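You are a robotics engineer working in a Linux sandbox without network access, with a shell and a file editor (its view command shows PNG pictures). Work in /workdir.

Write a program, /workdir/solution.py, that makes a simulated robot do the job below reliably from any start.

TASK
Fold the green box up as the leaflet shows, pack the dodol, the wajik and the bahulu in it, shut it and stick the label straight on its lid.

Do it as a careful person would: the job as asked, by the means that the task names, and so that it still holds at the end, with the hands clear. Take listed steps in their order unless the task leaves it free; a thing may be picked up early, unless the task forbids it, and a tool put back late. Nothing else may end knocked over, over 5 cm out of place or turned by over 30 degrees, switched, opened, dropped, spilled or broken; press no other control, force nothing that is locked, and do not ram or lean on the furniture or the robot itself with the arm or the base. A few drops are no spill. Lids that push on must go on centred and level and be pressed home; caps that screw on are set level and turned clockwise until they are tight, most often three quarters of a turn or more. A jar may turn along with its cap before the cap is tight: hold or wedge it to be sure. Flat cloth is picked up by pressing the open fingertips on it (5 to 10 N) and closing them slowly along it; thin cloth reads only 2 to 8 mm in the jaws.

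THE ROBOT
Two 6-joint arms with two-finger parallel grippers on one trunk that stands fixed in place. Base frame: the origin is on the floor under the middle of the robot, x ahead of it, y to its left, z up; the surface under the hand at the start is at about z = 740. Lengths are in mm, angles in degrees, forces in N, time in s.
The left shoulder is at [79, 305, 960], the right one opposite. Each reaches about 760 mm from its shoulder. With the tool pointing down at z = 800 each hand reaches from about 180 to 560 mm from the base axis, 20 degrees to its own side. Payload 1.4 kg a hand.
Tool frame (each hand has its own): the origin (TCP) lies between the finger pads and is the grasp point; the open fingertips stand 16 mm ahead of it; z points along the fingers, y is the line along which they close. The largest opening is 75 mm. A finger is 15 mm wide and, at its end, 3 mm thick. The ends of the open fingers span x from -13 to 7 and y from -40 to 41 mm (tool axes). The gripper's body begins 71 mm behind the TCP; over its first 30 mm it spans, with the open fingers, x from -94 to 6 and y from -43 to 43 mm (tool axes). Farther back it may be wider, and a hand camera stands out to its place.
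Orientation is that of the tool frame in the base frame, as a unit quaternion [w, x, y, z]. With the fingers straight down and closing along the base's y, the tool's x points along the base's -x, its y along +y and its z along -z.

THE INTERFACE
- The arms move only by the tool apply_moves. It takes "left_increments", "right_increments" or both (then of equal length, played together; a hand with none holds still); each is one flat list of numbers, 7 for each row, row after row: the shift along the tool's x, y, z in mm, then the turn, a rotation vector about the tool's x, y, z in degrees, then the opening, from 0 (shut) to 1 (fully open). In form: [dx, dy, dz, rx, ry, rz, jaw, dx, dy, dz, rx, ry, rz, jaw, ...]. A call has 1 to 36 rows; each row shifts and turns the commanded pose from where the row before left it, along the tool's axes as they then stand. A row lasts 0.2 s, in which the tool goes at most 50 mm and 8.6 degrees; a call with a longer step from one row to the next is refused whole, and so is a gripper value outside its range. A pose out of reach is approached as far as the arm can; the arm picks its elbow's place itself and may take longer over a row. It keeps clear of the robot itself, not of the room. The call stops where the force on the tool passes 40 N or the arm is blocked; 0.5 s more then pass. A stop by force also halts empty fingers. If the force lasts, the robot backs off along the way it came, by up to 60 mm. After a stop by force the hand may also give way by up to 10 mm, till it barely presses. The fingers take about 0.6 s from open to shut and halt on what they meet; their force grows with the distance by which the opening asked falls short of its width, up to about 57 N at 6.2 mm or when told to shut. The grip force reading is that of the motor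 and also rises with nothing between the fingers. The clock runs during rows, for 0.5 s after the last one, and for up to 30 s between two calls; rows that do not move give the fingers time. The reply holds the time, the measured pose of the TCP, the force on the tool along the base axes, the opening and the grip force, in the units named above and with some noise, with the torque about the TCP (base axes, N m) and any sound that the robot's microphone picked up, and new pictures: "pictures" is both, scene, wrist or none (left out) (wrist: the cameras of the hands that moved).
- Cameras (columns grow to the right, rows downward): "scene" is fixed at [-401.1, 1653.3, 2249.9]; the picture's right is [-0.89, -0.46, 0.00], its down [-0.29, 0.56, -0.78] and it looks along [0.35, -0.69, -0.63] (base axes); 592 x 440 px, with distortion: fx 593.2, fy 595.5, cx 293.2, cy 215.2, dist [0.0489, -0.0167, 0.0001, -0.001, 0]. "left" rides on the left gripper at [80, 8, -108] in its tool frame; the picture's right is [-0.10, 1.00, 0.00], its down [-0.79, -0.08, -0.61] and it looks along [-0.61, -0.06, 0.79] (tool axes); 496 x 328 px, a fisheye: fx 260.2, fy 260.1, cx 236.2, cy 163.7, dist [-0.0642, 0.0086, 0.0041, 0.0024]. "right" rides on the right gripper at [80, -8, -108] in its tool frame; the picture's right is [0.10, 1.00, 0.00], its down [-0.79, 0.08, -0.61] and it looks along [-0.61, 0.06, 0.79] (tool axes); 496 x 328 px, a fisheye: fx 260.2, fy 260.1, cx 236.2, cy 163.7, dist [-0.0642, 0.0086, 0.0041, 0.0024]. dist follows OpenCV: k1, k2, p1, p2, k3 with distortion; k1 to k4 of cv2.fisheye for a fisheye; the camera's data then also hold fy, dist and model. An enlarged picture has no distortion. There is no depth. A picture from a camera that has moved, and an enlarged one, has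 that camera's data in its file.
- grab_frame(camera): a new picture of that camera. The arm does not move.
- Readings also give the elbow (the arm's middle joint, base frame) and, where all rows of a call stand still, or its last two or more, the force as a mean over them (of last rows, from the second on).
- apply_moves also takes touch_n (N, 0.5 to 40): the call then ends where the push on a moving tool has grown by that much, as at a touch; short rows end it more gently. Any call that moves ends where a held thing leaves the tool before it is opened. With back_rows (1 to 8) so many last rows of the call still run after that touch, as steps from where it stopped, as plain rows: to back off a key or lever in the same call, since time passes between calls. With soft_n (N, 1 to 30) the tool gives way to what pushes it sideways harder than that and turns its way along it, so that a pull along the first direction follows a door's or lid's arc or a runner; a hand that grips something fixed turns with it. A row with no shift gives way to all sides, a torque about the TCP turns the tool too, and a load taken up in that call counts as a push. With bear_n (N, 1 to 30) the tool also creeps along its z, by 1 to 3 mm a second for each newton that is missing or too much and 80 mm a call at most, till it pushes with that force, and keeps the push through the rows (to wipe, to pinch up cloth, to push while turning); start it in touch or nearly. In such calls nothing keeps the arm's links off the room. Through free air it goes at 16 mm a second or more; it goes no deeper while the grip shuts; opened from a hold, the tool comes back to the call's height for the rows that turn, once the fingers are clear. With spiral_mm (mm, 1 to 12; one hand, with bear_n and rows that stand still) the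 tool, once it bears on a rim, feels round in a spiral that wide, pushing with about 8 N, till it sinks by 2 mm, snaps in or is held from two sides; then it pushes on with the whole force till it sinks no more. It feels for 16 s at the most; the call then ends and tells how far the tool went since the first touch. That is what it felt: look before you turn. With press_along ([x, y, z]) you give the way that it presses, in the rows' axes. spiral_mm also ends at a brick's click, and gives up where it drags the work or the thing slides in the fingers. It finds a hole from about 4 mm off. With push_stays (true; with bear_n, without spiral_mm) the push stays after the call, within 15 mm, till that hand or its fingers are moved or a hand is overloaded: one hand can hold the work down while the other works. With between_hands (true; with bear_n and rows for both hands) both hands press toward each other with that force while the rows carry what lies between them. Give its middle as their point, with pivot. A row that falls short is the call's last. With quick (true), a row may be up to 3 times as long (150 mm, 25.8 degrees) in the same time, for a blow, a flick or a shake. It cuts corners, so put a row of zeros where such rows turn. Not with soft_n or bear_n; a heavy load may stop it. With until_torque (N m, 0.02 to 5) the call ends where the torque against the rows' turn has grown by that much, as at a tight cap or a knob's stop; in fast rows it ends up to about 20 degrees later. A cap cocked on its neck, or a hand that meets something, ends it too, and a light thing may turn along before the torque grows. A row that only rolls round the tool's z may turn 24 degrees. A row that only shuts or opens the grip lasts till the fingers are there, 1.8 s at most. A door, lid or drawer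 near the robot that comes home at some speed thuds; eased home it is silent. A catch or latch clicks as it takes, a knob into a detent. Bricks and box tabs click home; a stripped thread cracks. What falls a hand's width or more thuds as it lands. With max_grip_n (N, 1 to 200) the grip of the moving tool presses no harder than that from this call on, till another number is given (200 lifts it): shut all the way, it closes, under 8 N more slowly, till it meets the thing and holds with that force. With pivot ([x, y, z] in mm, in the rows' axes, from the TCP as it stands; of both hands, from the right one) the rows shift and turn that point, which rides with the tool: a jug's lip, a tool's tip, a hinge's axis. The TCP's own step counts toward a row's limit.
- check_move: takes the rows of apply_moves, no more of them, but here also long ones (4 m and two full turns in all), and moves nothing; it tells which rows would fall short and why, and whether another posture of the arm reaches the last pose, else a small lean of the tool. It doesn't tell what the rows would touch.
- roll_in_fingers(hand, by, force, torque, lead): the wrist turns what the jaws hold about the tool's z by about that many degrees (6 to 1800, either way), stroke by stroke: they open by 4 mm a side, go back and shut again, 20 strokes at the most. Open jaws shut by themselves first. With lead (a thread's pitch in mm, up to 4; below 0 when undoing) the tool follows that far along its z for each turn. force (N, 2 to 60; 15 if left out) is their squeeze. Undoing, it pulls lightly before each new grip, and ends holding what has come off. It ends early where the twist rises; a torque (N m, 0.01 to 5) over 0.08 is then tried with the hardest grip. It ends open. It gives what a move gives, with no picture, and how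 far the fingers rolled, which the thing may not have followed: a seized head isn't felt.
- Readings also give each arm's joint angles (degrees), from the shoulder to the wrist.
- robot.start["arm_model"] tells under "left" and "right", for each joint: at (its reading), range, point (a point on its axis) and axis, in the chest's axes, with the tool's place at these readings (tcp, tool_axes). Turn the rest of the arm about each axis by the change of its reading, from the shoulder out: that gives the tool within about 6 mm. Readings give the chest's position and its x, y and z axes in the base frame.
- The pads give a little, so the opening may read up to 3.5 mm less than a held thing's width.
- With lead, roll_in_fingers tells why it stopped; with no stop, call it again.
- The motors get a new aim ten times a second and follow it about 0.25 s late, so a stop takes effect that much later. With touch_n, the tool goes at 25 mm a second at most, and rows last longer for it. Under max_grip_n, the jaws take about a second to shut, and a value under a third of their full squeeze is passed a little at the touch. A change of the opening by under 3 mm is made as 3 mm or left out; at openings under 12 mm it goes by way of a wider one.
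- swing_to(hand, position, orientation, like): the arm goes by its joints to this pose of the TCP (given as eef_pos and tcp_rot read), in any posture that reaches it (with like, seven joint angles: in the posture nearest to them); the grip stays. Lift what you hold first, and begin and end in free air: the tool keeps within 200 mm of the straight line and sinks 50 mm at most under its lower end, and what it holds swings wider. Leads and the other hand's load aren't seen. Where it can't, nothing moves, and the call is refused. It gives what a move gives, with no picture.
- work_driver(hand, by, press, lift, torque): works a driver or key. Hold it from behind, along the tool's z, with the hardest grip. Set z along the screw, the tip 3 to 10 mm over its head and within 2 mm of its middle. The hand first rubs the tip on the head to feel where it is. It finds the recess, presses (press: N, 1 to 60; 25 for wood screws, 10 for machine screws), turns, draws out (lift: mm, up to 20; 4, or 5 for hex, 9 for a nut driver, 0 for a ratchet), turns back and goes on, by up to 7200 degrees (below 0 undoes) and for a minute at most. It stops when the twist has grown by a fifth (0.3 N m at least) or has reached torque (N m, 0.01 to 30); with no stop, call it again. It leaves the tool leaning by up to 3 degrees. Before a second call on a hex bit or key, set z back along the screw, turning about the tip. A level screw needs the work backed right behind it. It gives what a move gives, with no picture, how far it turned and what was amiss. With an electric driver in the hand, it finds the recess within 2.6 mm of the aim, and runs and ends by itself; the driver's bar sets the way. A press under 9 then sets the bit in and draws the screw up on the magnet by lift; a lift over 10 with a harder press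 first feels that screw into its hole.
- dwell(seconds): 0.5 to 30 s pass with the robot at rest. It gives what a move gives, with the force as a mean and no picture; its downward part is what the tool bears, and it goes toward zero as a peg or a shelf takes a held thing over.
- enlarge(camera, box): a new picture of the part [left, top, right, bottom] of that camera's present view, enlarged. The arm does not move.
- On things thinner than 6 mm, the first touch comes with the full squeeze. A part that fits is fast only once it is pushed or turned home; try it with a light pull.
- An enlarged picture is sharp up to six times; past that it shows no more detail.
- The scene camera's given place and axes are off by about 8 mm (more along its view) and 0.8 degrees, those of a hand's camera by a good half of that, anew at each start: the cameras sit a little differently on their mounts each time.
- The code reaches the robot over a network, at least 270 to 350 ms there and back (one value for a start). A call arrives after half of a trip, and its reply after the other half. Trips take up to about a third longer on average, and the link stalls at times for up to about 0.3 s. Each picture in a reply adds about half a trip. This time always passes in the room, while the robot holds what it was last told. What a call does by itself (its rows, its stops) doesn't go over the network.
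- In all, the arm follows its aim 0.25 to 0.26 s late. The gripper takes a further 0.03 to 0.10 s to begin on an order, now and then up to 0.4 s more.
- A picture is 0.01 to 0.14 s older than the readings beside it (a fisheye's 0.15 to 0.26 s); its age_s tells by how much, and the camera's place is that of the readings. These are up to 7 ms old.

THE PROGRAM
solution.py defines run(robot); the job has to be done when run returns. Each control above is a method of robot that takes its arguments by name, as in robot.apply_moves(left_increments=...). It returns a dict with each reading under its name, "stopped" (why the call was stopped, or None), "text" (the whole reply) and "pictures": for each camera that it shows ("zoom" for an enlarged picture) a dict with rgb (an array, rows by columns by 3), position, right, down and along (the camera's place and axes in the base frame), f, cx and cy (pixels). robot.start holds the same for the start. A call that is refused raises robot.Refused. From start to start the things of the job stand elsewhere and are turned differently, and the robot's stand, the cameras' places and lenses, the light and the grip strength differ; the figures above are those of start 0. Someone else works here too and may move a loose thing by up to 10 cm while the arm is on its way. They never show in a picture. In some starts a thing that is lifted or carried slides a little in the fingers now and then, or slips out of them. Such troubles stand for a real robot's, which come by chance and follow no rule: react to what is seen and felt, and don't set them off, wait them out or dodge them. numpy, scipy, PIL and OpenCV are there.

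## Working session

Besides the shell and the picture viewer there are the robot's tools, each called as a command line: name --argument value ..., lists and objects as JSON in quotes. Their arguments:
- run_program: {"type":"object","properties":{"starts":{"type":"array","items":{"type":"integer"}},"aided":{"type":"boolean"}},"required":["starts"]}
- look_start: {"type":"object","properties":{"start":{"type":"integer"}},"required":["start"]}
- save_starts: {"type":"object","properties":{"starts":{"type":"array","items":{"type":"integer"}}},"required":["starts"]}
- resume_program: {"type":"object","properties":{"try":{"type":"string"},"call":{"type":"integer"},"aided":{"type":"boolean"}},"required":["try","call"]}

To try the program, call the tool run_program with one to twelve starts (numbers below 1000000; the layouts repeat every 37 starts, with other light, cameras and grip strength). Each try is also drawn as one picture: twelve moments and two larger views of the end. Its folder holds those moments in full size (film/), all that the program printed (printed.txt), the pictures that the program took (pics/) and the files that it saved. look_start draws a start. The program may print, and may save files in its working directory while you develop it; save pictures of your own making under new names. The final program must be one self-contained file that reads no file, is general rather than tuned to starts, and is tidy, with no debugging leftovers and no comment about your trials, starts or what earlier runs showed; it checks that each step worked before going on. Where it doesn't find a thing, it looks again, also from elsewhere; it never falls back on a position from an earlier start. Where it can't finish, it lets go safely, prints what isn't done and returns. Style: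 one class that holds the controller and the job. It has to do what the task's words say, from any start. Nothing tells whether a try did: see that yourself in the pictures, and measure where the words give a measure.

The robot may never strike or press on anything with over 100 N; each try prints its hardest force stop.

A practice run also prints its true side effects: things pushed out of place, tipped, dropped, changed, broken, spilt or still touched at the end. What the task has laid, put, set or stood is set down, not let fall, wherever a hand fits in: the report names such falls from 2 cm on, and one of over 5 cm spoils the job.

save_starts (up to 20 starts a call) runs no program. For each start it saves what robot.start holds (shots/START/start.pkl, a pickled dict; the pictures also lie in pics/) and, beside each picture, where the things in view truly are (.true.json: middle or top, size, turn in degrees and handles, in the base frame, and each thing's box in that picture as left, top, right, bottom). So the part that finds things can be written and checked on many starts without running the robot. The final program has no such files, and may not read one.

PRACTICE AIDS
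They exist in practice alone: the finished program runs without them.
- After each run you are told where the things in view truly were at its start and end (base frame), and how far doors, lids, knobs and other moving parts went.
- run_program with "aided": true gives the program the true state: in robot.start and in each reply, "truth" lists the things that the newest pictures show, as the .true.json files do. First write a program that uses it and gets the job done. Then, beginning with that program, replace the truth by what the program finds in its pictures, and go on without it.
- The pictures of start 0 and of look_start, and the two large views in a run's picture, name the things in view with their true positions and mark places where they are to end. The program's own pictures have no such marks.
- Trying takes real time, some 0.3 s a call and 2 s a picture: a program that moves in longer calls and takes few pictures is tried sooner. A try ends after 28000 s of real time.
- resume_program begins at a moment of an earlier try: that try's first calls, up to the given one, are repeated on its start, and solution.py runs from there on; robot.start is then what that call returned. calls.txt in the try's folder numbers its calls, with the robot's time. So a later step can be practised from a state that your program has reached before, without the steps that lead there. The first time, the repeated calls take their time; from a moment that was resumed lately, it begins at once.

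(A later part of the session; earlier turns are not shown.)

```bash
cd /workdir; python3 - <<'E'
s=open('ex/x2.py').read()
s=s.replace("p.persist('label', p.stick_label, 8); p.inspect","p.persist('label', p.stick_label, 10); p.persist('stay', p.shut_lid, 3); p.inspect")
s=s.replace("'bend', 'push'): c[key] = c.get(key, 0) + (1 if key[:4] in 'roll shut' else .4)","'bend', 'push'): c[key] = c.get(key, 0) + (1 if key[:4] in 'roll shut' else .4)")
open('ex/x2.py','w').write(s)
E
./mk.sh x2; python3 -c "import ast;ast.parse(open('solution.py').read())"; cp -r src src_046
nohup ./bgdry.sh "$(seq 0 26)" v/dry046.txt >/dev/null 2>&1 &
```

```text
(no output)
```

run_program --starts '[45,51,56,75,80,85,86,76,77,79,81,87]' --aided true

```text
start 45: the program ran to its end; ended at 2051 s after 783 calls; force stops 0; side effects: none; picture: runs/046_start45/film.png
truly, at the start (base frame, mm): green box middle [349.0, -46.0, 741.0], turned -103.0 degrees; dodol middle [472.0, 275.0, 749.0], turned -50.0 degrees; green box inside top [353.0, -47.0, 743.0], turned -103.0 degrees; wajik middle [443.0, 404.0, 749.0], turned 6.0 degrees; bahulu middle [268.0, 157.0, 749.0], turned 124.0 degrees; label middle [525.0, -305.0, 815.0], turned -103.0 degrees; green box right outer wall middle [321.0, -173.0, 741.0], turned to -0.0 degrees (shut 90.0, open 0.0); green box front wall middle [266.0, -27.0, 741.0], turned to 0.0 degrees (shut 90.0, open 0.0); green box right front ear middle [241.0, -143.0, 741.0], turned to -0.0 degrees (shut 90.0, open 0.0); green box left inner wall middle [393.0, 149.0, 741.0], turned to 0.0 degrees (shut 90.0, open 0.0); green box right wall top middle [313.0, -207.0, 741.0], turned to 0.0 degrees (shut 90.0, open 0.0); green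 box back wall middle [433.0, -65.0, 741.0], turned to -0.0 degrees (shut 90.0, open 0.0); green box left wall top middle [385.0, 115.0, 741.0], turned to 0.0 degrees (shut 90.0, open 0.0); green box right back ear middle [405.0, -180.0, 741.0], turned to 0.0 degrees (shut 90.0, open 0.0); green box left front ear middle [293.0, 89.0, 741.0], turned to -0.0 degrees (shut 90.0, open 0.0); green box right inner wall middle [306.0, -240.0, 741.0], turned to 0.0 degrees (shut 90.0, open 0.0)
truly, at the end (base frame, mm): label middle [399.0, -76.0, 804.0], turned -48.0 degrees; green box right wall top middle [461.0, -151.0, 805.0], turned to 86.1 degrees (shut 90.0, open 0.0); green box right front ear middle [439.0, -172.0, 772.0], turned to 89.5 degrees (shut 90.0, open 0.0); green box front wall middle [357.0, -118.0, 773.0], turned to 89.2 degrees (shut 90.0, open 0.0); green box tuck flap middle [359.0, -116.0, 772.0], turned to 89.2 degrees (shut 90.0, open 0.0); green box left wall top middle [332.0, -11.0, 805.0], turned to 76.6 degrees (shut 90.0, open 0.0); green box right lid wing middle [456.0, -144.0, 779.0], turned to 92.8 degrees (shut 90.0, open 0.0); green box lid middle [397.0, -81.0, 802.0], turned to 91.0 degrees (shut 90.0, open 0.0); green box right inner wall middle [459.0, -148.0, 774.0], turned to 93.3 degrees (shut 90.0, open 0.0); green box right outer wall middle [464.0, -154.0, 773.0], turned to 89.6 degrees (shut 90.0, open 0.0); green box left lid wing middle [339.0, -17.0, 779.0], turned to 91.8 degrees (shut 90.0, open 0.0); green box left inner wall middle [335.0, -14.0, 775.0], turned to 102.5 degrees (shut 90.0, open 0.0); green box left outer wall middle [330.0, -9.0, 773.0], turned to 89.7 degrees (shut 90.0, open 0.0); green box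 back wall middle [436.0, -45.0, 773.0], turned to 91.2 degrees (shut 90.0, open 0.0); label feeder middle [566.0, -315.0, 777.0], turned -103.0 degrees
truly, parts that move: green box right outer wall turns from 90 (shut) to 0 (open) degrees: -0 at the start, -0.7 to 90.5 on the way, 89.6 at the end; green box front wall turns from 90 (shut) to 0 (open) degrees: 0 at the start, 0 to 139.5 on the way, 89.2 at the end; green box right front ear turns from 90 (shut) to 0 (open) degrees: -0 at the start, -6.7 to 127.2 on the way, 89.5 at the end; green box left inner wall turns from 90 (shut) to 0 (open) degrees: 0 at the start, -0.3 to 126.9 on the way, 102.5 at the end; green box right wall top turns from 90 (shut) to 0 (open) degrees: 0 at the start, -2.8 to 87 on the way, 86.1 at the end; green box back wall turns from 90 (shut) to 0 (open) degrees: -0 at the start, -0.1 to 147.1 on the way, 91.2 at the end; green box left wall top turns from 90 (shut) to 0 (open) degrees: 0 at the start, -0.5 to 80.8 on the way, 76.6 at the end; green box right back ear turns from 90 (shut) to 0 (open) degrees: 0 at the start, -26 to 118.4 on the way, 89.5 at the end

start 51: the program ran to its end; ended at 2479 s after 865 calls; force stops 0; side effects: none; picture: runs/046_start51/film.png
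truly, at the start (base frame, mm): green box middle [283.0, -23.0, 741.0], turned -118.0 degrees; dodol middle [352.0, 327.0, 749.0], turned 154.0 degrees; green box inside top [287.0, -24.0, 743.0], turned -118.0 degrees; wajik middle [370.0, 463.0, 749.0], turned -123.0 degrees; bahulu middle [229.0, 311.0, 749.0], turned 44.0 degrees; label middle [302.0, -341.0, 815.0], turned -126.0 degrees; green box front wall middle [208.0, 17.0, 741.0], turned to 0.0 degrees (shut 90.0, open 0.0); green box back wall middle [359.0, -62.0, 741.0], turned to -0.0 degrees (shut 90.0, open 0.0); green box right outer wall middle [223.0, -138.0, 741.0], turned to -0.0 degrees (shut 90.0, open 0.0); green box right front ear middle [154.0, -89.0, 741.0], turned to -0.0 degrees (shut 90.0, open 0.0); green box right back ear middle [303.0, -167.0, 741.0], turned to 0.0 degrees (shut 90.0, open 0.0); green box right wall top middle [207.0, -169.0, 741.0], turned to 0.0 degrees (shut 90.0, open 0.0); green box left outer wall middle [344.0, 92.0, 741.0], turned to -0.0 degrees (shut 90.0, open 0.0); green box left front ear middle [264.0, 122.0, 741.0], turned to -0.0 degrees (shut 90.0, open 0.0); green box left back ear middle [413.0, 43.0, 741.0], turned to 0.0 degrees (shut 90.0, open 0.0); green box right inner wall middle [191.0, -199.0, 741.0], turned to 0.0 degrees (shut 90.0, open 0.0)
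truly, at the end (base frame, mm): green box middle [424.0, -96.0, 741.0], turned 136.0 degrees; label middle [302.0, -341.0, 815.0], turned -126.0 degrees; green box right inner wall middle [338.0, -14.0, 818.0], turned to 67.5 degrees (shut 90.0, open 0.0); green box right wall top middle [323.0, 1.0, 793.0], turned to 18.6 degrees (shut 90.0, open 0.0); green box right lid wing middle [306.0, -79.0, 856.0], turned to 64.1 degrees (shut 90.0, open 0.0); green box right front ear middle [381.0, 4.0, 778.0], turned to 78.1 degrees (shut 90.0, open 0.0); green box right outer wall middle [338.0, -14.0, 766.0], turned to 50.0 degrees (shut 90.0, open 0.0); green box right back ear middle [320.0, -57.0, 778.0], turned to 73.7 degrees (shut 90.0, open 0.0); label feeder middle [337.0, -366.0, 777.0], turned -126.0 degrees; green box front wall middle [469.0, -49.0, 771.0], turned to 69.8 degrees (shut 90.0, open 0.0); green box lid middle [362.0, -161.0, 851.0], turned to 7.8 degrees (shut 90.0, open 0.0); green box tuck flap middle [351.0, -172.0, 930.0], turned to 6.9 degrees (shut 90.0, open 0.0); green box back wall middle [379.0, -143.0, 771.0], turned to 68.4 degrees (shut 90.0, open 0.0); green box left lid wing middle [441.0, -237.0, 851.0], turned to -0.5 degrees (shut 90.0, open 0.0); green box left front ear middle [534.0, -138.0, 776.0], turned to 54.9 degrees (shut 90.0, open 0.0); green box left back ear middle [469.0, -202.0, 777.0], turned to 61.5 degrees (shut 90.0, open 0.0)
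truly, parts that move: green box front wall turns from 90 (shut) to 0 (open) degrees: 0 at the start, 0 to 139.1 on the way, 69.8 at the end; green box back wall turns from 90 (shut) to 0 (open) degrees: -0 at the start, -0 to 145.4 on the way, 68.4 at the end; green box right outer wall turns from 90 (shut) to 0 (open) degrees: -0 at the start, -0.8 to 90.4 on the way, 50 at the end; green box right front ear turns from 90 (shut) to 0 (open) degrees: -0 at the start, -7.4 to 139.6 on the way, 78.1 at the end; green box right back ear turns from 90 (shut) to 0 (open) degrees: 0 at the start, -21.3 to 133.2 on the way, 73.7 at the end; green box right wall top turns from 90 (shut) to 0 (open) degrees: 0 at the start, -0.5 to 62.2 on the way, 18.6 at the end; green box left outer wall turns from 90 (shut) to 0 (open) degrees: -0 at the start, -0.8 to 92.6 on the way, 18.4 at the end; green box left front ear turns from 90 (shut) to 0 (open) degrees: -0 at the start, -5.4 to 127.5 on the way, 54.9 at the end

start 56: the program ran to its end; ended at 2245 s after 875 calls; force stops 1, the hardest at 40 N; side effects: none; picture: runs/046_start56/film.png
truly, at the start (base frame, mm): green box middle [343.0, 121.0, 741.0], turned -106.0 degrees; dodol middle [522.0, 490.0, 749.0], turned 60.0 degrees; green box inside top [347.0, 120.0, 743.0], turned -106.0 degrees; wajik middle [497.0, 344.0, 749.0], turned 119.0 degrees; bahulu middle [410.0, 464.0, 749.0], turned -160.0 degrees; label middle [550.0, -291.0, 815.0], turned -87.0 degrees; green box right wall top middle [296.0, -37.0, 741.0], turned to 0.0 degrees (shut 90.0, open 0.0); green box right outer wall middle [306.0, -4.0, 741.0], turned to -0.0 degrees (shut 90.0, open 0.0); green box right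 inner wall middle [287.0, -70.0, 741.0], turned to 0.0 degrees (shut 90.0, open 0.0); green box right front ear middle [229.0, 31.0, 741.0], turned to -0.0 degrees (shut 90.0, open 0.0); green box right back ear middle [390.0, -17.0, 741.0], turned to 0.0 degrees (shut 90.0, open 0.0); green box front wall middle [261.0, 145.0, 741.0], turned to 0.0 degrees (shut 90.0, open 0.0); green box back wall middle [425.0, 97.0, 741.0], turned to -0.0 degrees (shut 90.0, open 0.0); green box right lid wing middle [475.0, -33.0, 741.0], turned to 0.0 degrees (shut 90.0, open 0.0); green box lid middle [505.0, 73.0, 741.0], turned to -0.0 degrees (shut 90.0, open 0.0); green box left front ear middle [296.0, 259.0, 741.0], turned to -0.0 degrees (shut 90.0, open 0.0)
truly, at the end (base frame, mm): green box middle [429.0, 19.0, 741.0], turned -51.0 degrees; green box inside top [432.0, 21.0, 743.0], turned -51.0 degrees; label middle [550.0, -291.0, 815.0], turned -87.0 degrees; green box tuck flap middle [392.0, -10.0, 819.0], turned to 104.9 degrees (shut 90.0, open 0.0); green box lid middle [433.0, 22.0, 826.0], turned to 65.8 degrees (shut 90.0, open 0.0); green box right wall top middle [488.0, -55.0, 805.0], turned to 77.7 degrees (shut 90.0, open 0.0); green box front wall middle [386.0, -15.0, 773.0], turned to 90.0 degrees (shut 90.0, open 0.0); green box right inner wall middle [486.0, -52.0, 775.0], turned to 101.5 degrees (shut 90.0, open 0.0); green box right outer wall middle [490.0, -58.0, 773.0], turned to 89.7 degrees (shut 90.0, open 0.0); green box left lid wing middle [372.0, 83.0, 804.0], turned to 92.5 degrees (shut 90.0, open 0.0); green box left wall top middle [369.0, 93.0, 805.0], turned to 78.5 degrees (shut 90.0, open 0.0); green box back wall middle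 [470.0, 53.0, 773.0], turned to 90.5 degrees (shut 90.0, open 0.0); green box left inner wall middle [371.0, 90.0, 775.0], turned to 100.8 degrees (shut 90.0, open 0.0); green box left outer wall middle [367.0, 96.0, 773.0], turned to 89.7 degrees (shut 90.0, open 0.0); label feeder middle [593.0, -289.0, 777.0], turned -87.0 degrees; leaflet middle [789.0, 89.0, 873.0], turned -94.0 degrees
truly, parts that move: green box right wall top turns from 90 (shut) to 0 (open) degrees: 0 at the start, -0.1 to 83.4 on the way, 77.7 at the end; green box right outer wall turns from 90 (shut) to 0 (open) degrees: -0 at the start, -0.5 to 93.3 on the way, 89.7 at the end; green box right inner wall turns from 90 (shut) to 0 (open) degrees: 0 at the start, -0.1 to 128.1 on the way, 101.5 at the end; green box right front ear turns from 90 (shut) to 0 (open) degrees: -0 at the start, -11.3 to 131.7 on the way, 89.5 at the end; green box right back ear turns from 90 (shut) to 0 (open) degrees: 0 at the start, -26.5 to 125.7 on the way, 89.5 at the end; green box front wall turns from 90 (shut) to 0 (open) degrees: 0 at the start, 0 to 141.5 on the way, 90 at the end; green box back wall turns from 90 (shut) to 0 (open) degrees: -0 at the start, -0.1 to 147.3 on the way, 90.5 at the end; green box right lid wing turns from 90 (shut) to 0 (open) degrees: 0 at the start, 0 to 157 on the way, 91.2 at the end

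start 75: the program ran to its end; ended at 2391 s after 1009 calls; force stops 11, the hardest at 50 N; side effects: none; picture: runs/046_start75/film.png
truly, at the start (base frame, mm): green box middle [222.0, 133.0, 741.0], turned -87.0 degrees; dodol middle [528.0, 363.0, 749.0], turned -94.0 degrees; green box inside top [226.0, 133.0, 743.0], turned -87.0 degrees; wajik middle [393.0, 349.0, 749.0], turned 90.0 degrees; bahulu middle [381.0, 437.0, 749.0], turned -22.0 degrees; label middle [340.0, -264.0, 815.0], turned -61.0 degrees; green box right back ear middle [312.0, 19.0, 741.0], turned to 0.0 degrees (shut 90.0, open 0.0); green box right outer wall middle [229.0, 3.0, 741.0], turned to -0.0 degrees (shut 90.0, open 0.0); green box left inner wall middle [212.0, 332.0, 741.0], turned to 0.0 degrees (shut 90.0, open 0.0); green box right wall top middle [231.0, -31.0, 741.0], turned to 0.0 degrees (shut 90.0, open 0.0); green box left wall top middle [214.0, 298.0, 741.0], turned to 0.0 degrees (shut 90.0, open 0.0); green box back wall middle [308.0, 138.0, 741.0], turned to -0.0 degrees (shut 90.0, open 0.0); green box left back ear middle [300.0, 256.0, 741.0], turned to 0.0 degrees (shut 90.0, open 0.0); green box left outer wall middle [216.0, 263.0, 741.0], turned to -0.0 degrees (shut 90.0, open 0.0); green box right inner wall middle [232.0, -66.0, 741.0], turned to 0.0 degrees (shut 90.0, open 0.0); green box right front ear middle [144.0, 10.0, 741.0], turned to -0.0 degrees (shut 90.0, open 0.0)
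truly, at the end (base frame, mm): green box middle [429.0, 76.0, 741.0], turned -134.0 degrees; label middle [378.0, -267.0, 816.0], turned -27.0 degrees; label feeder middle [379.0, -244.0, 777.0], turned -61.0 degrees; green box right wall top middle [363.0, 7.0, 805.0], turned to 88.3 degrees (shut 90.0, open 0.0); green box right outer wall middle [361.0, 5.0, 773.0], turned to 89.6 degrees (shut 90.0, open 0.0); green box right inner wall middle [366.0, 10.0, 774.0], turned to 91.0 degrees (shut 90.0, open 0.0); green box back wall middle [468.0, 39.0, 773.0], turned to 91.2 degrees (shut 90.0, open 0.0); green box front wall middle [390.0, 114.0, 773.0], turned to 89.2 degrees (shut 90.0, open 0.0); green box tuck flap middle [392.0, 111.0, 772.0], turned to 88.3 degrees (shut 90.0, open 0.0); green box lid middle [429.0, 76.0, 802.0], turned to 91.3 degrees (shut 90.0, open 0.0); green box left wall top middle [495.0, 144.0, 805.0], turned to 75.2 degrees (shut 90.0, open 0.0); green box left inner wall middle [492.0, 142.0, 775.0], turned to 103.9 degrees (shut 90.0, open 0.0); green box left outer wall middle [497.0, 147.0, 773.0], turned to 89.7 degrees (shut 90.0, open 0.0); red ribbon spool middle [750.0, -460.0, 752.0], turned -90.0 degrees
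truly, parts that move: green box right back ear turns from 90 (shut) to 0 (open) degrees: 0 at the start, -4.1 to 124.2 on the way, 89.5 at the end; green box right outer wall turns from 90 (shut) to 0 (open) degrees: -0 at the start, -0.1 to 90.5 on the way, 89.6 at the end; green box left inner wall turns from 90 (shut) to 0 (open) degrees: 0 at the start, -0.4 to 124.5 on the way, 103.9 at the end; green box right wall top turns from 90 (shut) to 0 (open) degrees: 0 at the start, -2.8 to 89.6 on the way, 88.3 at the end; green box left wall top turns from 90 (shut) to 0 (open) degrees: 0 at the start, -2.5 to 80.5 on the way, 75.2 at the end; green box back wall turns from 90 (shut) to 0 (open) degrees: -0 at the start, -0 to 137.4 on the way, 91.2 at the end; green box left back ear turns from 90 (shut) to 0 (open) degrees: 0 at the start, -4.1 to 117.1 on the way, 89.5 at the end; green box left outer wall turns from 90 (shut) to 0 (open) degrees: -0 at the start, -0.3 to 90.6 on the way, 89.7 at the end

start 80: the program ran to its end; ended at 2488 s after 1038 calls; force stops 1, the hardest at 42 N; side effects: raya box flap is still touched; picture: runs/046_start80/film.png
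truly, at the start (base frame, mm): green box middle [251.0, -17.0, 741.0], turned -112.0 degrees; dodol middle [228.0, 349.0, 749.0], turned 73.0 degrees; green box inside top [255.0, -19.0, 743.0], turned -112.0 degrees; wajik middle [493.0, 248.0, 749.0], turned -53.0 degrees; bahulu middle [380.0, 325.0, 749.0], turned -139.0 degrees; label middle [304.0, -338.0, 815.0], turned -89.0 degrees; green box back wall middle [331.0, -49.0, 741.0], turned to -0.0 degrees (shut 90.0, open 0.0); green box left inner wall middle [325.0, 168.0, 741.0], turned to 0.0 degrees (shut 90.0, open 0.0); green box right back ear middle [285.0, -159.0, 741.0], turned to 0.0 degrees (shut 90.0, open 0.0); green box right outer wall middle [203.0, -138.0, 741.0], turned to -0.0 degrees (shut 90.0, open 0.0); green box left wall top middle [312.0, 136.0, 741.0], turned to 0.0 degrees (shut 90.0, open 0.0); green box front wall middle [172.0, 14.0, 741.0], turned to 0.0 degrees (shut 90.0, open 0.0); green box lid middle [409.0, -80.0, 741.0], turned to -0.0 degrees (shut 90.0, open 0.0); green box right wall top middle [190.0, -170.0, 741.0], turned to 0.0 degrees (shut 90.0, open 0.0); green box left outer wall middle [299.0, 103.0, 741.0], turned to -0.0 degrees (shut 90.0, open 0.0); green box right front ear middle [129.0, -97.0, 741.0], turned to -0.0 degrees (shut 90.0, open 0.0)
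truly, at the end (base frame, mm): green box middle [586.0, 49.0, 741.0], turned -89.0 degrees; dodol middle [576.0, 106.0, 752.0], turned 92.0 degrees; green box inside top [590.0, 50.0, 743.0], turned -89.0 degrees; wajik middle [581.0, -17.0, 752.0], turned -89.0 degrees; bahulu middle [578.0, 49.0, 752.0], turned -88.0 degrees; label middle [304.0, -338.0, 815.0], turned -89.0 degrees; green box tuck flap middle [569.0, 49.0, 879.0], turned to 98.5 degrees (shut 90.0, open 0.0); green box front wall middle [532.0, 48.0, 773.0], turned to 89.5 degrees (shut 90.0, open 0.0); green box left lid wing middle [593.0, 136.0, 839.0], turned to 92.5 degrees (shut 90.0, open 0.0); green box left wall top middle [584.0, 145.0, 806.0], turned to 73.9 degrees (shut 90.0, open 0.0); green box left front ear middle [553.0, 144.0, 772.0], turned to 89.5 degrees (shut 90.0, open 0.0); green box lid middle [616.0, 50.0, 850.0], turned to 30.2 degrees (shut 90.0, open 0.0); green box left inner wall middle [584.0, 141.0, 775.0], turned to 105.2 degrees (shut 90.0, open 0.0); green box left outer wall middle [583.0, 148.0, 773.0], turned to 89.8 degrees (shut 90.0, open 0.0); green box right lid wing middle [598.0, -36.0, 839.0], turned to 92.8 degrees (shut 90.0, open 0.0); green box back wall middle [641.0, 51.0, 773.0], turned to 88.7 degrees (shut 90.0, open 0.0)
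truly, parts that move: green box back wall turns from 90 (shut) to 0 (open) degrees: -0 at the start, -0 to 143.6 on the way, 88.7 at the end; green box left inner wall turns from 90 (shut) to 0 (open) degrees: 0 at the start, -0.5 to 125.9 on the way, 105.2 at the end; green box right back ear turns from 90 (shut) to 0 (open) degrees: 0 at the start, -16.3 to 113.9 on the way, 89.5 at the end; green box right outer wall turns from 90 (shut) to 0 (open) degrees: -0 at the start, -0.1 to 90.5 on the way, 89.7 at the end; green box left wall top turns from 90 (shut) to 0 (open) degrees: 0 at the start, -2.4 to 80.5 on the way, 73.9 at the end; green box front wall turns from 90 (shut) to 0 (open) degrees: 0 at the start, 0 to 140.3 on the way, 89.5 at the end; green box lid turns from 90 (shut) to 0 (open) degrees: -0 at the start, -0.4 to 78.8 on the way, 30.2 at the end; green box right wall top turns from 90 (shut) to 0 (open) degrees: 0 at the start, -2.9 to 81 on the way, 78.7 at the end

start 85: the program ran to its end; ended at 2067 s after 813 calls; force stops 0; side effects: none; picture: runs/046_start85/film.png
truly, at the start (base frame, mm): green box middle [369.0, 140.0, 741.0], turned -171.0 degrees; dodol middle [607.0, 324.0, 749.0], turned 45.0 degrees; green box inside top [369.0, 136.0, 743.0], turned -171.0 degrees; wajik middle [220.0, 339.0, 749.0], turned -152.0 degrees; bahulu middle [440.0, 397.0, 749.0], turned -84.0 degrees; label middle [254.0, -271.0, 815.0], turned -84.0 degrees; green box right back ear middle [265.0, 38.0, 741.0], turned to 0.0 degrees (shut 90.0, open 0.0); green box right lid wing middle [288.0, -45.0, 741.0], turned to 0.0 degrees (shut 90.0, open 0.0); green box right outer wall middle [240.0, 119.0, 741.0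], turned to -0.0 degrees (shut 90.0, open 0.0); green box back wall middle [383.0, 56.0, 741.0], turned to -0.0 degrees (shut 90.0, open 0.0); green box right wall top middle [206.0, 113.0, 741.0], turned to 0.0 degrees (shut 90.0, open 0.0); green box lid middle [396.0, -27.0, 741.0], turned to -0.0 degrees (shut 90.0, open 0.0); green box right inner wall middle [172.0, 107.0, 741.0], turned to 0.0 degrees (shut 90.0, open 0.0); green box right front ear middle [238.0, 204.0, 741.0], turned to -0.0 degrees (shut 90.0, open 0.0); green box front wall middle [354.0, 224.0, 741.0], turned to 0.0 degrees (shut 90.0, open 0.0); green box tuck flap middle [410.0, -106.0, 741.0], turned to -0.0 degrees (shut 90.0, open 0.0)
truly, at the end (base frame, mm): green box middle [425.0, 87.0, 741.0], turned -134.0 degrees; label middle [254.0, -271.0, 815.0], turned -84.0 degrees; label feeder middle [297.0, -266.0, 777.0], turned -84.0 degrees; green box right wall top middle [360.0, 18.0, 805.0], turned to 80.6 degrees (shut 90.0, open 0.0); green box right outer wall middle [357.0, 16.0, 773.0], turned to 89.6 degrees (shut 90.0, open 0.0); green box right inner wall middle [362.0, 21.0, 775.0], turned to 98.7 degrees (shut 90.0, open 0.0); green box right lid wing middle [367.0, 24.0, 779.0], turned to 92.3 degrees (shut 90.0, open 0.0); green box right front ear middle [338.0, 39.0, 772.0], turned to 89.5 degrees (shut 90.0, open 0.0); green box left front ear middle [469.0, 177.0, 772.0], turned to 89.5 degrees (shut 90.0, open 0.0); green box front wall middle [386.0, 125.0, 773.0], turned to 89.2 degrees (shut 90.0, open 0.0); green box tuck flap middle [388.0, 122.0, 772.0], turned to 89.4 degrees (shut 90.0, open 0.0); green box left wall top middle [491.0, 156.0, 805.0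], turned to 78.6 degrees (shut 90.0, open 0.0); green box back wall middle [464.0, 50.0, 773.0], turned to 91.2 degrees (shut 90.0, open 0.0); green box left lid wing middle [486.0, 149.0, 779.0], turned to 91.5 degrees (shut 90.0, open 0.0); green box left inner wall middle [488.0, 153.0, 775.0], turned to 100.6 degrees (shut 90.0, open 0.0); green box left outer wall middle [493.0, 158.0, 773.0], turned to 89.7 degrees (shut 90.0, open 0.0)
truly, parts that move: green box right back ear turns from 90 (shut) to 0 (open) degrees: 0 at the start, -17.7 to 113.3 on the way, 89.5 at the end; green box right lid wing turns from 90 (shut) to 0 (open) degrees: 0 at the start, 0 to 155.1 on the way, 92.3 at the end; green box right outer wall turns from 90 (shut) to 0 (open) degrees: -0 at the start, -0 to 90.5 on the way, 89.6 at the end; green box back wall turns from 90 (shut) to 0 (open) degrees: -0 at the start, -0 to 144.1 on the way, 91.2 at the end; green box right wall top turns from 90 (shut) to 0 (open) degrees: 0 at the start, -2.6 to 81.2 on the way, 80.6 at the end; green box lid turns from 90 (shut) to 0 (open) degrees: -0 at the start, -0.8 to 91.4 on the way, 91 at the end; green box right inner wall turns from 90 (shut) to 0 (open) degrees: 0 at the start, -0.1 to 139.6 on the way, 98.7 at the end; green box right front ear turns from 90 (shut) to 0 (open) degrees: -0 at the start, -8.8 to 128.9 on the way, 89.5 at the end

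start 86: the program ran to its end; ended at 2531 s after 758 calls; force stops 0; side effects: raya box on the floor; picture: runs/046_start86/film.png
truly, at the start (base frame, mm): green box middle [389.0, 88.0, 741.0], turned 53.0 degrees; dodol middle [639.0, 388.0, 749.0], turned -169.0 degrees; green box inside top [385.0, 90.0, 743.0], turned 53.0 degrees; wajik middle [425.0, 375.0, 749.0], turned 19.0 degrees; bahulu middle [635.0, 276.0, 749.0], turned -15.0 degrees; label middle [564.0, -211.0, 815.0], turned -70.0 degrees; green box right lid wing middle [319.0, 278.0, 741.0], turned to 0.0 degrees (shut 90.0, open 0.0); green box left wall top middle [290.0, -44.0, 741.0], turned to 0.0 degrees (shut 90.0, open 0.0); green box left outer wall middle [311.0, -16.0, 741.0], turned to -0.0 degrees (shut 90.0, open 0.0); green box left inner wall middle [269.0, -71.0, 741.0], turned to 0.0 degrees (shut 90.0, open 0.0); green box left back ear middle [250.0, 43.0, 741.0], turned to 0.0 degrees (shut 90.0, open 0.0); green box right back ear middle [393.0, 233.0, 741.0], turned to 0.0 degrees (shut 90.0, open 0.0); green box lid middle [253.0, 190.0, 741.0], turned to -0.0 degrees (shut 90.0, open 0.0); green box left front ear middle [385.0, -58.0, 741.0], turned to -0.0 degrees (shut 90.0, open 0.0); green box tuck flap middle [189.0, 238.0, 741.0], turned to -0.0 degrees (shut 90.0, open 0.0); green box back wall middle [320.0, 139.0, 741.0], turned to -0.0 degrees (shut 90.0, open 0.0)
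truly, at the end (base frame, mm): green box middle [-16.0, 892.0, 2.0], turned -90.0 degrees; dodol middle [639.0, 388.0, 749.0], turned -169.0 degrees; green box inside top [-12.0, 892.0, 3.0], turned -90.0 degrees; wajik middle [425.0, 375.0, 749.0], turned 19.0 degrees; bahulu middle [635.0, 276.0, 749.0], turned -15.0 degrees; label middle [564.0, -211.0, 815.0], turned -70.0 degrees; label feeder middle [604.0, -197.0, 777.0], turned -70.0 degrees
truly, parts that move: green box right lid wing turns from 90 (shut) to 0 (open) degrees: 0 at the start, 0 to 0.6 on the way, 0.6 at the end; green box left wall top turns from 90 (shut) to 0 (open) degrees: 0 at the start, -0.4 to 0.3 on the way, -0.4 at the end; green box left outer wall turns from 90 (shut) to 0 (open) degrees: -0 at the start, -0 to 0.2 on the way, 0.1 at the end; green box left inner wall turns from 90 (shut) to 0 (open) degrees: 0 at the start, -0.2 to 47.6 on the way, 23 at the end; green box left back ear turns from 90 (shut) to 0 (open) degrees: 0 at the start, 0 to 0.8 on the way, 0.8 at the end; green box right back ear turns from 90 (shut) to 0 (open) degrees: 0 at the start, 0 to 0 on the way, -0 at the end; green box lid turns from 90 (shut) to 0 (open) degrees: -0 at the start, -0 to -0 on the way, -0 at the end; green box left front ear turns from 90 (shut) to 0 (open) degrees: -0 at the start, -0 to -0 on the way, -0 at the end

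start 76: the program ran to its end; ended at 2532 s after 713 calls; force stops 0; side effects: none; picture: runs/046_start76/film.png
truly, at the start (base frame, mm): green box middle [368.0, -205.0, 741.0], turned -57.0 degrees; dodol middle [448.0, 173.0, 749.0], turned 96.0 degrees; green box inside top [371.0, -202.0, 743.0], turned -57.0 degrees; wajik middle [352.0, 300.0, 749.0], turned -130.0 degrees; bahulu middle [301.0, 168.0, 749.0], turned 129.0 degrees; label middle [506.0, -430.0, 815.0], turned -124.0 degrees; green box front wall middle [297.0, -252.0, 741.0], turned to 0.0 degrees (shut 90.0, open 0.0); green box back wall middle [440.0, -157.0, 741.0], turned to -0.0 degrees (shut 90.0, open 0.0); green box left outer wall middle [296.0, -96.0, 741.0], turned to -0.0 degrees (shut 90.0, open 0.0); green box left front ear middle [232.0, -152.0, 741.0], turned to -0.0 degrees (shut 90.0, open 0.0); green box left back ear middle [373.0, -59.0, 741.0], turned to 0.0 degrees (shut 90.0, open 0.0); green box left inner wall middle [258.0, -39.0, 741.0], turned to 0.0 degrees (shut 90.0, open 0.0); green box left wall top middle [277.0, -67.0, 741.0], turned to 0.0 degrees (shut 90.0, open 0.0); green box right outer wall middle [440.0, -313.0, 741.0], turned to -0.0 degrees (shut 90.0, open 0.0); green box left lid wing middle [449.0, -19.0, 741.0], turned to 0.0 degrees (shut 90.0, open 0.0); green box right front ear middle [363.0, -350.0, 741.0], turned to -0.0 degrees (shut 90.0, open 0.0)
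truly, at the end (base frame, mm): green box middle [415.0, -113.0, 781.0], turned -75.0 degrees; dodol middle [448.0, 173.0, 749.0], turned 96.0 degrees; wajik middle [352.0, 300.0, 749.0], turned -130.0 degrees; bahulu middle [301.0, 168.0, 749.0], turned 129.0 degrees; label middle [506.0, -430.0, 815.0], turned -124.0 degrees; green box left front ear middle [388.0, -16.0, 829.0], turned to 75.6 degrees (shut 90.0, open 0.0); green box front wall middle [398.0, -118.0, 844.0], turned to 83.1 degrees (shut 90.0, open 0.0); green box left outer wall middle [382.0, 12.0, 781.0], turned to 0.9 degrees (shut 90.0, open 0.0); green box right front ear middle [440.0, -212.0, 829.0], turned to 73.0 degrees (shut 90.0, open 0.0); green box left wall top middle [373.0, 46.0, 782.0], turned to 1.3 degrees (shut 90.0, open 0.0); green box left inner wall middle [380.0, 76.0, 795.0], turned to 37.6 degrees (shut 90.0, open 0.0); green box left back ear middle [441.0, -3.0, 776.0], turned to 76.7 degrees (shut 90.0, open 0.0); green box right outer wall middle [448.0, -239.0, 781.0], turned to 0.2 degrees (shut 90.0, open 0.0); green box right wall top middle [457.0, -273.0, 781.0], turned to 0.3 degrees (shut 90.0, open 0.0); green box right inner wall middle [474.0, -301.0, 790.0], turned to 23.7 degrees (shut 90.0, open 0.0); green box back wall middle [478.0, -97.0, 756.0], turned to 72.7 degrees (shut 90.0, open 0.0)
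truly, parts that move: green box front wall turns from 90 (shut) to 0 (open) degrees: 0 at the start, 0 to 139.9 on the way, 83.1 at the end; green box back wall turns from 90 (shut) to 0 (open) degrees: -0 at the start, -0.1 to 145.5 on the way, 72.7 at the end; green box left outer wall turns from 90 (shut) to 0 (open) degrees: -0 at the start, -0 to 8.5 on the way, 0.9 at the end; green box left front ear turns from 90 (shut) to 0 (open) degrees: -0 at the start, -7.1 to 134.9 on the way, 75.6 at the end; green box left back ear turns from 90 (shut) to 0 (open) degrees: 0 at the start, -8.9 to 130.2 on the way, 76.7 at the end; green box left inner wall turns from 90 (shut) to 0 (open) degrees: 0 at the start, 0 to 77.3 on the way, 37.6 at the end; green box left wall top turns from 90 (shut) to 0 (open) degrees: 0 at the start, -0.4 to 13.1 on the way, 1.3 at the end; green box right outer wall turns from 90 (shut) to 0 (open) degrees: -0 at the start, -0.1 to 1 on the way, 0.2 at the end

start 77: the program ran to its end; ended at 2082 s after 772 calls; force stops 0; side effects: none; picture: runs/046_start77/film.png
truly, at the start (base frame, mm): green box middle [425.0, -61.0, 741.0], turned 50.0 degrees; dodol middle [594.0, 240.0, 749.0], turned -135.0 degrees; green box inside top [422.0, -59.0, 743.0], turned 50.0 degrees; wajik middle [632.0, 362.0, 749.0], turned 104.0 degrees; bahulu middle [391.0, 324.0, 749.0], turned 154.0 degrees; label middle [432.0, -320.0, 815.0], turned -127.0 degrees; green box left back ear middle [285.0, -98.0, 741.0], turned to 0.0 degrees (shut 90.0, open 0.0); green box right lid wing middle [366.0, 132.0, 741.0], turned to 0.0 degrees (shut 90.0, open 0.0); green box left outer wall middle [342.0, -161.0, 741.0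], turned to -0.0 degrees (shut 90.0, open 0.0); green box left wall top middle [320.0, -188.0, 741.0], turned to 0.0 degrees (shut 90.0, open 0.0); green box left inner wall middle [298.0, -214.0, 741.0], turned to 0.0 degrees (shut 90.0, open 0.0); green box back wall middle [360.0, -6.0, 741.0], turned to -0.0 degrees (shut 90.0, open 0.0); green box tuck flap middle [234.0, 99.0, 741.0], turned to -0.0 degrees (shut 90.0, open 0.0); green box left lid wing middle [225.0, -37.0, 741.0], turned to -0.0 degrees (shut 90.0, open 0.0); green box left front ear middle [414.0, -206.0, 741.0], turned to -0.0 degrees (shut 90.0, open 0.0); green box lid middle [295.0, 48.0, 741.0], turned to -0.0 degrees (shut 90.0, open 0.0)
truly, at the end (base frame, mm): label middle [432.0, 44.0, 804.0], turned -129.0 degrees; green box lid middle [429.0, 42.0, 802.0], turned to 91.4 degrees (shut 90.0, open 0.0); green box front wall middle [386.0, 76.0, 773.0], turned to 89.3 degrees (shut 90.0, open 0.0); green box tuck flap middle [388.0, 74.0, 772.0], turned to 88.2 degrees (shut 90.0, open 0.0); green box left wall top middle [487.0, 117.0, 805.0], turned to 75.9 degrees (shut 90.0, open 0.0); green box left lid wing middle [483.0, 109.0, 779.0], turned to 91.6 degrees (shut 90.0, open 0.0); green box left inner wall middle [485.0, 114.0, 775.0], turned to 103.3 degrees (shut 90.0, open 0.0); green box left outer wall middle [489.0, 119.0, 773.0], turned to 89.7 degrees (shut 90.0, open 0.0); green box right wall top middle [369.0, -33.0, 805.0], turned to 79.4 degrees (shut 90.0, open 0.0); green box back wall middle [470.0, 9.0, 773.0], turned to 91.1 degrees (shut 90.0, open 0.0); green box right lid wing middle [376.0, -26.0, 779.0], turned to 91.8 degrees (shut 90.0, open 0.0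); green box right inner wall middle [372.0, -30.0, 775.0], turned to 99.9 degrees (shut 90.0, open 0.0); green box right outer wall middle [367.0, -35.0, 773.0], turned to 89.7 degrees (shut 90.0, open 0.0); label feeder middle [467.0, -345.0, 777.0], turned -127.0 degrees
truly, parts that move: green box left back ear turns from 90 (shut) to 0 (open) degrees: 0 at the start, -9.9 to 121.3 on the way, 89.5 at the end; green box right lid wing turns from 90 (shut) to 0 (open) degrees: 0 at the start, -1.4 to 153.6 on the way, 91.8 at the end; green box left outer wall turns from 90 (shut) to 0 (open) degrees: -0 at the start, -0 to 91.1 on the way, 89.7 at the end; green box left wall top turns from 90 (shut) to 0 (open) degrees: 0 at the start, -0.5 to 80.5 on the way, 75.9 at the end; green box left inner wall turns from 90 (shut) to 0 (open) degrees: 0 at the start, 0 to 126.5 on the way, 103.3 at the end; green box back wall turns from 90 (shut) to 0 (open) degrees: -0 at the start, -0.1 to 146.2 on the way, 91.1 at the end; green box tuck flap turns from 90 (shut) to 0 (open) degrees: -0 at the start, -16.3 to 144.3 on the way, 88.2 at the end; green box left lid wing turns from 90 (shut) to 0 (open) degrees: -0 at the start, -1.4 to 153.2 on the way, 91.6 at the end

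start 79: the program ran to its end; ended at 2043 s after 837 calls; force stops 0; side effects: none; picture: runs/046_start79/film.png
truly, at the start (base frame, mm): green box middle [461.0, 50.0, 741.0], turned 141.0 degrees; dodol middle [574.0, 288.0, 749.0], turned 101.0 degrees; green box inside top [458.0, 47.0, 743.0], turned 141.0 degrees; wajik middle [310.0, 352.0, 749.0], turned 12.0 degrees; bahulu middle [222.0, 249.0, 749.0], turned -156.0 degrees; label middle [351.0, -298.0, 815.0], turned -94.0 degrees; green box right lid wing middle [269.0, -14.0, 741.0], turned to 0.0 degrees (shut 90.0, open 0.0); green box right inner wall middle [305.0, 174.0, 741.0], turned to 0.0 degrees (shut 90.0, open 0.0); green box right wall top middle [332.0, 153.0, 741.0], turned to 0.0 degrees (shut 90.0, open 0.0); green box lid middle [355.0, -82.0, 741.0], turned to -0.0 degrees (shut 90.0, open 0.0); green box right back ear middle [316.0, 58.0, 741.0], turned to 0.0 degrees (shut 90.0, open 0.0); green box right outer wall middle [359.0, 131.0, 741.0], turned to -0.0 degrees (shut 90.0, open 0.0); green box right front ear middle [420.0, 190.0, 741.0], turned to -0.0 degrees (shut 90.0, open 0.0); green box tuck flap middle [305.0, -145.0, 741.0], turned to -0.0 degrees (shut 90.0, open 0.0); green box back wall middle [408.0, -17.0, 741.0], turned to -0.0 degrees (shut 90.0, open 0.0); green box left lid wing middle [441.0, -151.0, 741.0], turned to 0.0 degrees (shut 90.0, open 0.0)
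truly, at the end (base frame, mm): green box middle [469.0, -49.0, 741.0], turned -115.0 degrees; dodol middle [484.0, 3.0, 752.0], turned 65.0 degrees; bahulu middle [461.0, -46.0, 752.0], turned -115.0 degrees; label middle [351.0, -298.0, 815.0], turned -94.0 degrees; green box tuck flap middle [427.0, -29.0, 821.0], turned to 105.4 degrees (shut 90.0, open 0.0); green box lid middle [474.0, -52.0, 827.0], turned to 64.2 degrees (shut 90.0, open 0.0); green box front wall middle [420.0, -26.0, 773.0], turned to 89.9 degrees (shut 90.0, open 0.0); green box right lid wing middle [428.0, -125.0, 806.0], turned to 92.0 degrees (shut 90.0, open 0.0); green box left lid wing middle [502.0, 30.0, 806.0], turned to 93.3 degrees (shut 90.0, open 0.0); green box right wall top middle [428.0, -135.0, 805.0], turned to 89.5 degrees (shut 90.0, open 0.0); green box left wall top middle [510.0, 37.0, 805.0], turned to 75.9 degrees (shut 90.0, open 0.0); green box back wall middle [517.0, -72.0, 773.0], turned to 90.7 degrees (shut 90.0, open 0.0); green box right inner wall middle [430.0, -132.0, 774.0], turned to 89.8 degrees (shut 90.0, open 0.0); green box right outer wall middle [427.0, -138.0, 773.0], turned to 89.6 degrees (shut 90.0, open 0.0); green box left inner wall middle [508.0, 33.0, 775.0], turned to 103.2 degrees (shut 90.0, open 0.0); green box left front ear middle [482.0, 50.0, 772.0], turned to 89.5 degrees (shut 90.0, open 0.0)
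truly, parts that move: green box right lid wing turns from 90 (shut) to 0 (open) degrees: 0 at the start, 0 to 154.6 on the way, 92 at the end; green box right inner wall turns from 90 (shut) to 0 (open) degrees: 0 at the start, -0.2 to 139.3 on the way, 89.8 at the end; green box right wall top turns from 90 (shut) to 0 (open) degrees: 0 at the start, -2.8 to 91.1 on the way, 89.5 at the end; green box lid turns from 90 (shut) to 0 (open) degrees: -0 at the start, -2 to 83 on the way, 64.2 at the end; green box right back ear turns from 90 (shut) to 0 (open) degrees: 0 at the start, -21.9 to 132.8 on the way, 89.5 at the end; green box right outer wall turns from 90 (shut) to 0 (open) degrees: -0 at the start, -0.1 to 90.5 on the way, 89.6 at the end; green box right front ear turns from 90 (shut) to 0 (open) degrees: -0 at the start, -7.5 to 137.3 on the way, 89.5 at the end; green box tuck flap turns from 90 (shut) to 0 (open) degrees: -0 at the start, -31.1 to 152.3 on the way, 105.4 at the end

start 81: the program ran to its end; ended at 2129 s after 817 calls; force stops 0; side effects: none; picture: runs/046_start81/film.png
truly, at the start (base frame, mm): green box middle [438.0, -87.0, 741.0], turned -5.0 degrees; dodol middle [251.0, 119.0, 749.0], turned -156.0 degrees; green box inside top [438.0, -83.0, 743.0], turned -5.0 degrees; wajik middle [406.0, 273.0, 749.0], turned -165.0 degrees; bahulu middle [267.0, 279.0, 749.0], turned 99.0 degrees; label middle [509.0, -365.0, 815.0], turned -96.0 degrees; green box left lid wing middle [342.0, 91.0, 741.0], turned to 0.0 degrees (shut 90.0, open 0.0); green box left back ear middle [327.0, 7.0, 741.0], turned to 0.0 degrees (shut 90.0, open 0.0); green box left inner wall middle [240.0, -70.0, 741.0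], turned to 0.0 degrees (shut 90.0, open 0.0); green box left wall top middle [274.0, -73.0, 741.0], turned to 0.0 degrees (shut 90.0, open 0.0); green box left outer wall middle [308.0, -76.0, 741.0], turned to -0.0 degrees (shut 90.0, open 0.0); green box lid middle [452.0, 82.0, 741.0], turned to -0.0 degrees (shut 90.0, open 0.0); green box tuck flap middle [459.0, 162.0, 741.0], turned to -0.0 degrees (shut 90.0, open 0.0); green box back wall middle [445.0, -2.0, 741.0], turned to -0.0 degrees (shut 90.0, open 0.0); green box left front ear middle [313.0, -161.0, 741.0], turned to -0.0 degrees (shut 90.0, open 0.0); label feeder middle [552.0, -370.0, 777.0], turned -96.0 degrees
truly, at the end (base frame, mm): label middle [377.0, -89.0, 804.0], turned -66.0 degrees; green box left wall top middle [336.0, -3.0, 805.0], turned to 83.6 degrees (shut 90.0, open 0.0); green box left lid wing middle [341.0, -11.0, 779.0], turned to 92.3 degrees (shut 90.0, open 0.0); green box lid middle [375.0, -90.0, 802.0], turned to 91.3 degrees (shut 90.0, open 0.0); green box left inner wall middle [338.0, -6.0, 774.0], turned to 95.7 degrees (shut 90.0, open 0.0); green box left outer wall middle [335.0, 0.0, 773.0], turned to 89.6 degrees (shut 90.0, open 0.0); green box front wall middle [325.0, -112.0, 773.0], turned to 89.2 degrees (shut 90.0, open 0.0); green box tuck flap middle [328.0, -111.0, 772.0], turned to 88.3 degrees (shut 90.0, open 0.0); green box back wall middle [424.0, -68.0, 773.0], turned to 91.2 degrees (shut 90.0, open 0.0); green box right wall top middle [414.0, -177.0, 805.0], turned to 82.6 degrees (shut 90.0, open 0.0); green box right lid wing middle [411.0, -168.0, 779.0], turned to 91.5 degrees (shut 90.0, open 0.0); green box right inner wall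 middle [412.0, -173.0, 774.0], turned to 96.7 degrees (shut 90.0, open 0.0); green box right outer wall middle [415.0, -180.0, 773.0], turned to 89.6 degrees (shut 90.0, open 0.0); label feeder middle [552.0, -370.0, 777.0], turned -96.0 degrees
truly, parts that move: green box left lid wing turns from 90 (shut) to 0 (open) degrees: 0 at the start, 0 to 154.6 on the way, 92.3 at the end; green box left back ear turns from 90 (shut) to 0 (open) degrees: 0 at the start, -8.6 to 130.9 on the way, 89.5 at the end; green box left inner wall turns from 90 (shut) to 0 (open) degrees: 0 at the start, -0.3 to 128.7 on the way, 95.7 at the end; green box left wall top turns from 90 (shut) to 0 (open) degrees: 0 at the start, -2.8 to 88.1 on the way, 83.6 at the end; green box left outer wall turns from 90 (shut) to 0 (open) degrees: -0 at the start, -0.1 to 90.5 on the way, 89.6 at the end; green box lid turns from 90 (shut) to 0 (open) degrees: -0 at the start, -0.5 to 91.5 on the way, 91.3 at the end; green box tuck flap turns from 90 (shut) to 0 (open) degrees: -0 at the start, -13.7 to 134.5 on the way, 88.3 at the end; green box back wall turns from 90 (shut) to 0 (open) degrees: -0 at the start, -0.1 to 140.4 on the way, 91.2 at the end

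start 87: the program ran to its end; ended at 2081 s after 817 calls; force stops 0; side effects: none; picture: runs/046_start87/film.png
truly, at the start (base frame, mm): green box middle [419.0, 20.0, 741.0], turned 156.0 degrees; dodol middle [578.0, 381.0, 749.0], turned 107.0 degrees; green box inside top [417.0, 17.0, 743.0], turned 156.0 degrees; wajik middle [562.0, 247.0, 749.0], turned 161.0 degrees; bahulu middle [400.0, 222.0, 749.0], turned 97.0 degrees; label middle [435.0, -444.0, 815.0], turned -57.0 degrees; green box right front ear middle [344.0, 145.0, 741.0], turned to -0.0 degrees (shut 90.0, open 0.0); green box right outer wall middle [300.0, 72.0, 741.0], turned to -0.0 degrees (shut 90.0, open 0.0); green box right wall top middle [268.0, 86.0, 741.0], turned to -0.0 degrees (shut 90.0, open 0.0); green box front wall middle [453.0, 98.0, 741.0], turned to 0.0 degrees (shut 90.0, open 0.0); green box right inner wall middle [236.0, 100.0, 741.0], turned to -0.0 degrees (shut 90.0, open 0.0); label feeder middle [471.0, -421.0, 777.0], turned -57.0 degrees; green box right back ear middle [276.0, -9.0, 741.0], turned to 0.0 degrees (shut 90.0, open 0.0); green box back wall middle [384.0, -58.0, 741.0], turned to -0.0 degrees (shut 90.0, open 0.0); green box left front ear middle [561.0, 50.0, 741.0], turned to -0.0 degrees (shut 90.0, open 0.0); green box tuck flap middle [319.0, -209.0, 741.0], turned to -0.0 degrees (shut 90.0, open 0.0)
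truly, at the end (base frame, mm): label middle [425.0, 19.0, 804.0], turned 53.0 degrees; green box right wall top middle [371.0, -55.0, 805.0], turned to 83.4 degrees (shut 90.0, open 0.0); green box left wall top middle [489.0, 95.0, 805.0], turned to 76.3 degrees (shut 90.0, open 0.0); green box right lid wing middle [378.0, -48.0, 779.0], turned to 92.6 degrees (shut 90.0, open 0.0); green box right inner wall middle [374.0, -52.0, 774.0], turned to 95.9 degrees (shut 90.0, open 0.0); green box right outer wall middle [369.0, -58.0, 773.0], turned to 89.6 degrees (shut 90.0, open 0.0); green box left lid wing middle [485.0, 88.0, 779.0], turned to 90.4 degrees (shut 90.0, open 0.0); green box left inner wall middle [487.0, 92.0, 775.0], turned to 102.9 degrees (shut 90.0, open 0.0); green box lid middle [430.0, 20.0, 802.0], turned to 91.2 degrees (shut 90.0, open 0.0); green box left outer wall middle [491.0, 97.0, 773.0], turned to 89.7 degrees (shut 90.0, open 0.0); green box front wall middle [387.0, 53.0, 773.0], turned to 89.3 degrees (shut 90.0, open 0.0); green box tuck flap middle [390.0, 52.0, 772.0], turned to 88.4 degrees (shut 90.0, open 0.0); green box back wall middle [472.0, -13.0, 773.0], turned to 91.1 degrees (shut 90.0, open 0.0); leaflet middle [839.0, 70.0, 873.0], turned -86.0 degrees; label feeder middle [471.0, -421.0, 777.0], turned -57.0 degrees
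truly, parts that move: green box right front ear turns from 90 (shut) to 0 (open) degrees: -0 at the start, -8.6 to 134.6 on the way, 89.5 at the end; green box right outer wall turns from 90 (shut) to 0 (open) degrees: -0 at the start, -0.2 to 90.5 on the way, 89.6 at the end; green box right wall top turns from 90 (shut) to 0 (open) degrees: -0 at the start, -2.8 to 84.1 on the way, 83.4 at the end; green box front wall turns from 90 (shut) to 0 (open) degrees: 0 at the start, 0 to 140.5 on the way, 89.3 at the end; green box right inner wall turns from 90 (shut) to 0 (open) degrees: -0 at the start, -0.1 to 139.5 on the way, 95.9 at the end; green box right back ear turns from 90 (shut) to 0 (open) degrees: 0 at the start, -10.2 to 131.7 on the way, 89.5 at the end; green box back wall turns from 90 (shut) to 0 (open) degrees: -0 at the start, -0 to 141 on the way, 91.1 at the end; green box left front ear turns from 90 (shut) to 0 (open) degrees: -0 at the start, -8.6 to 123.3 on the way, 89.5 at the end
```

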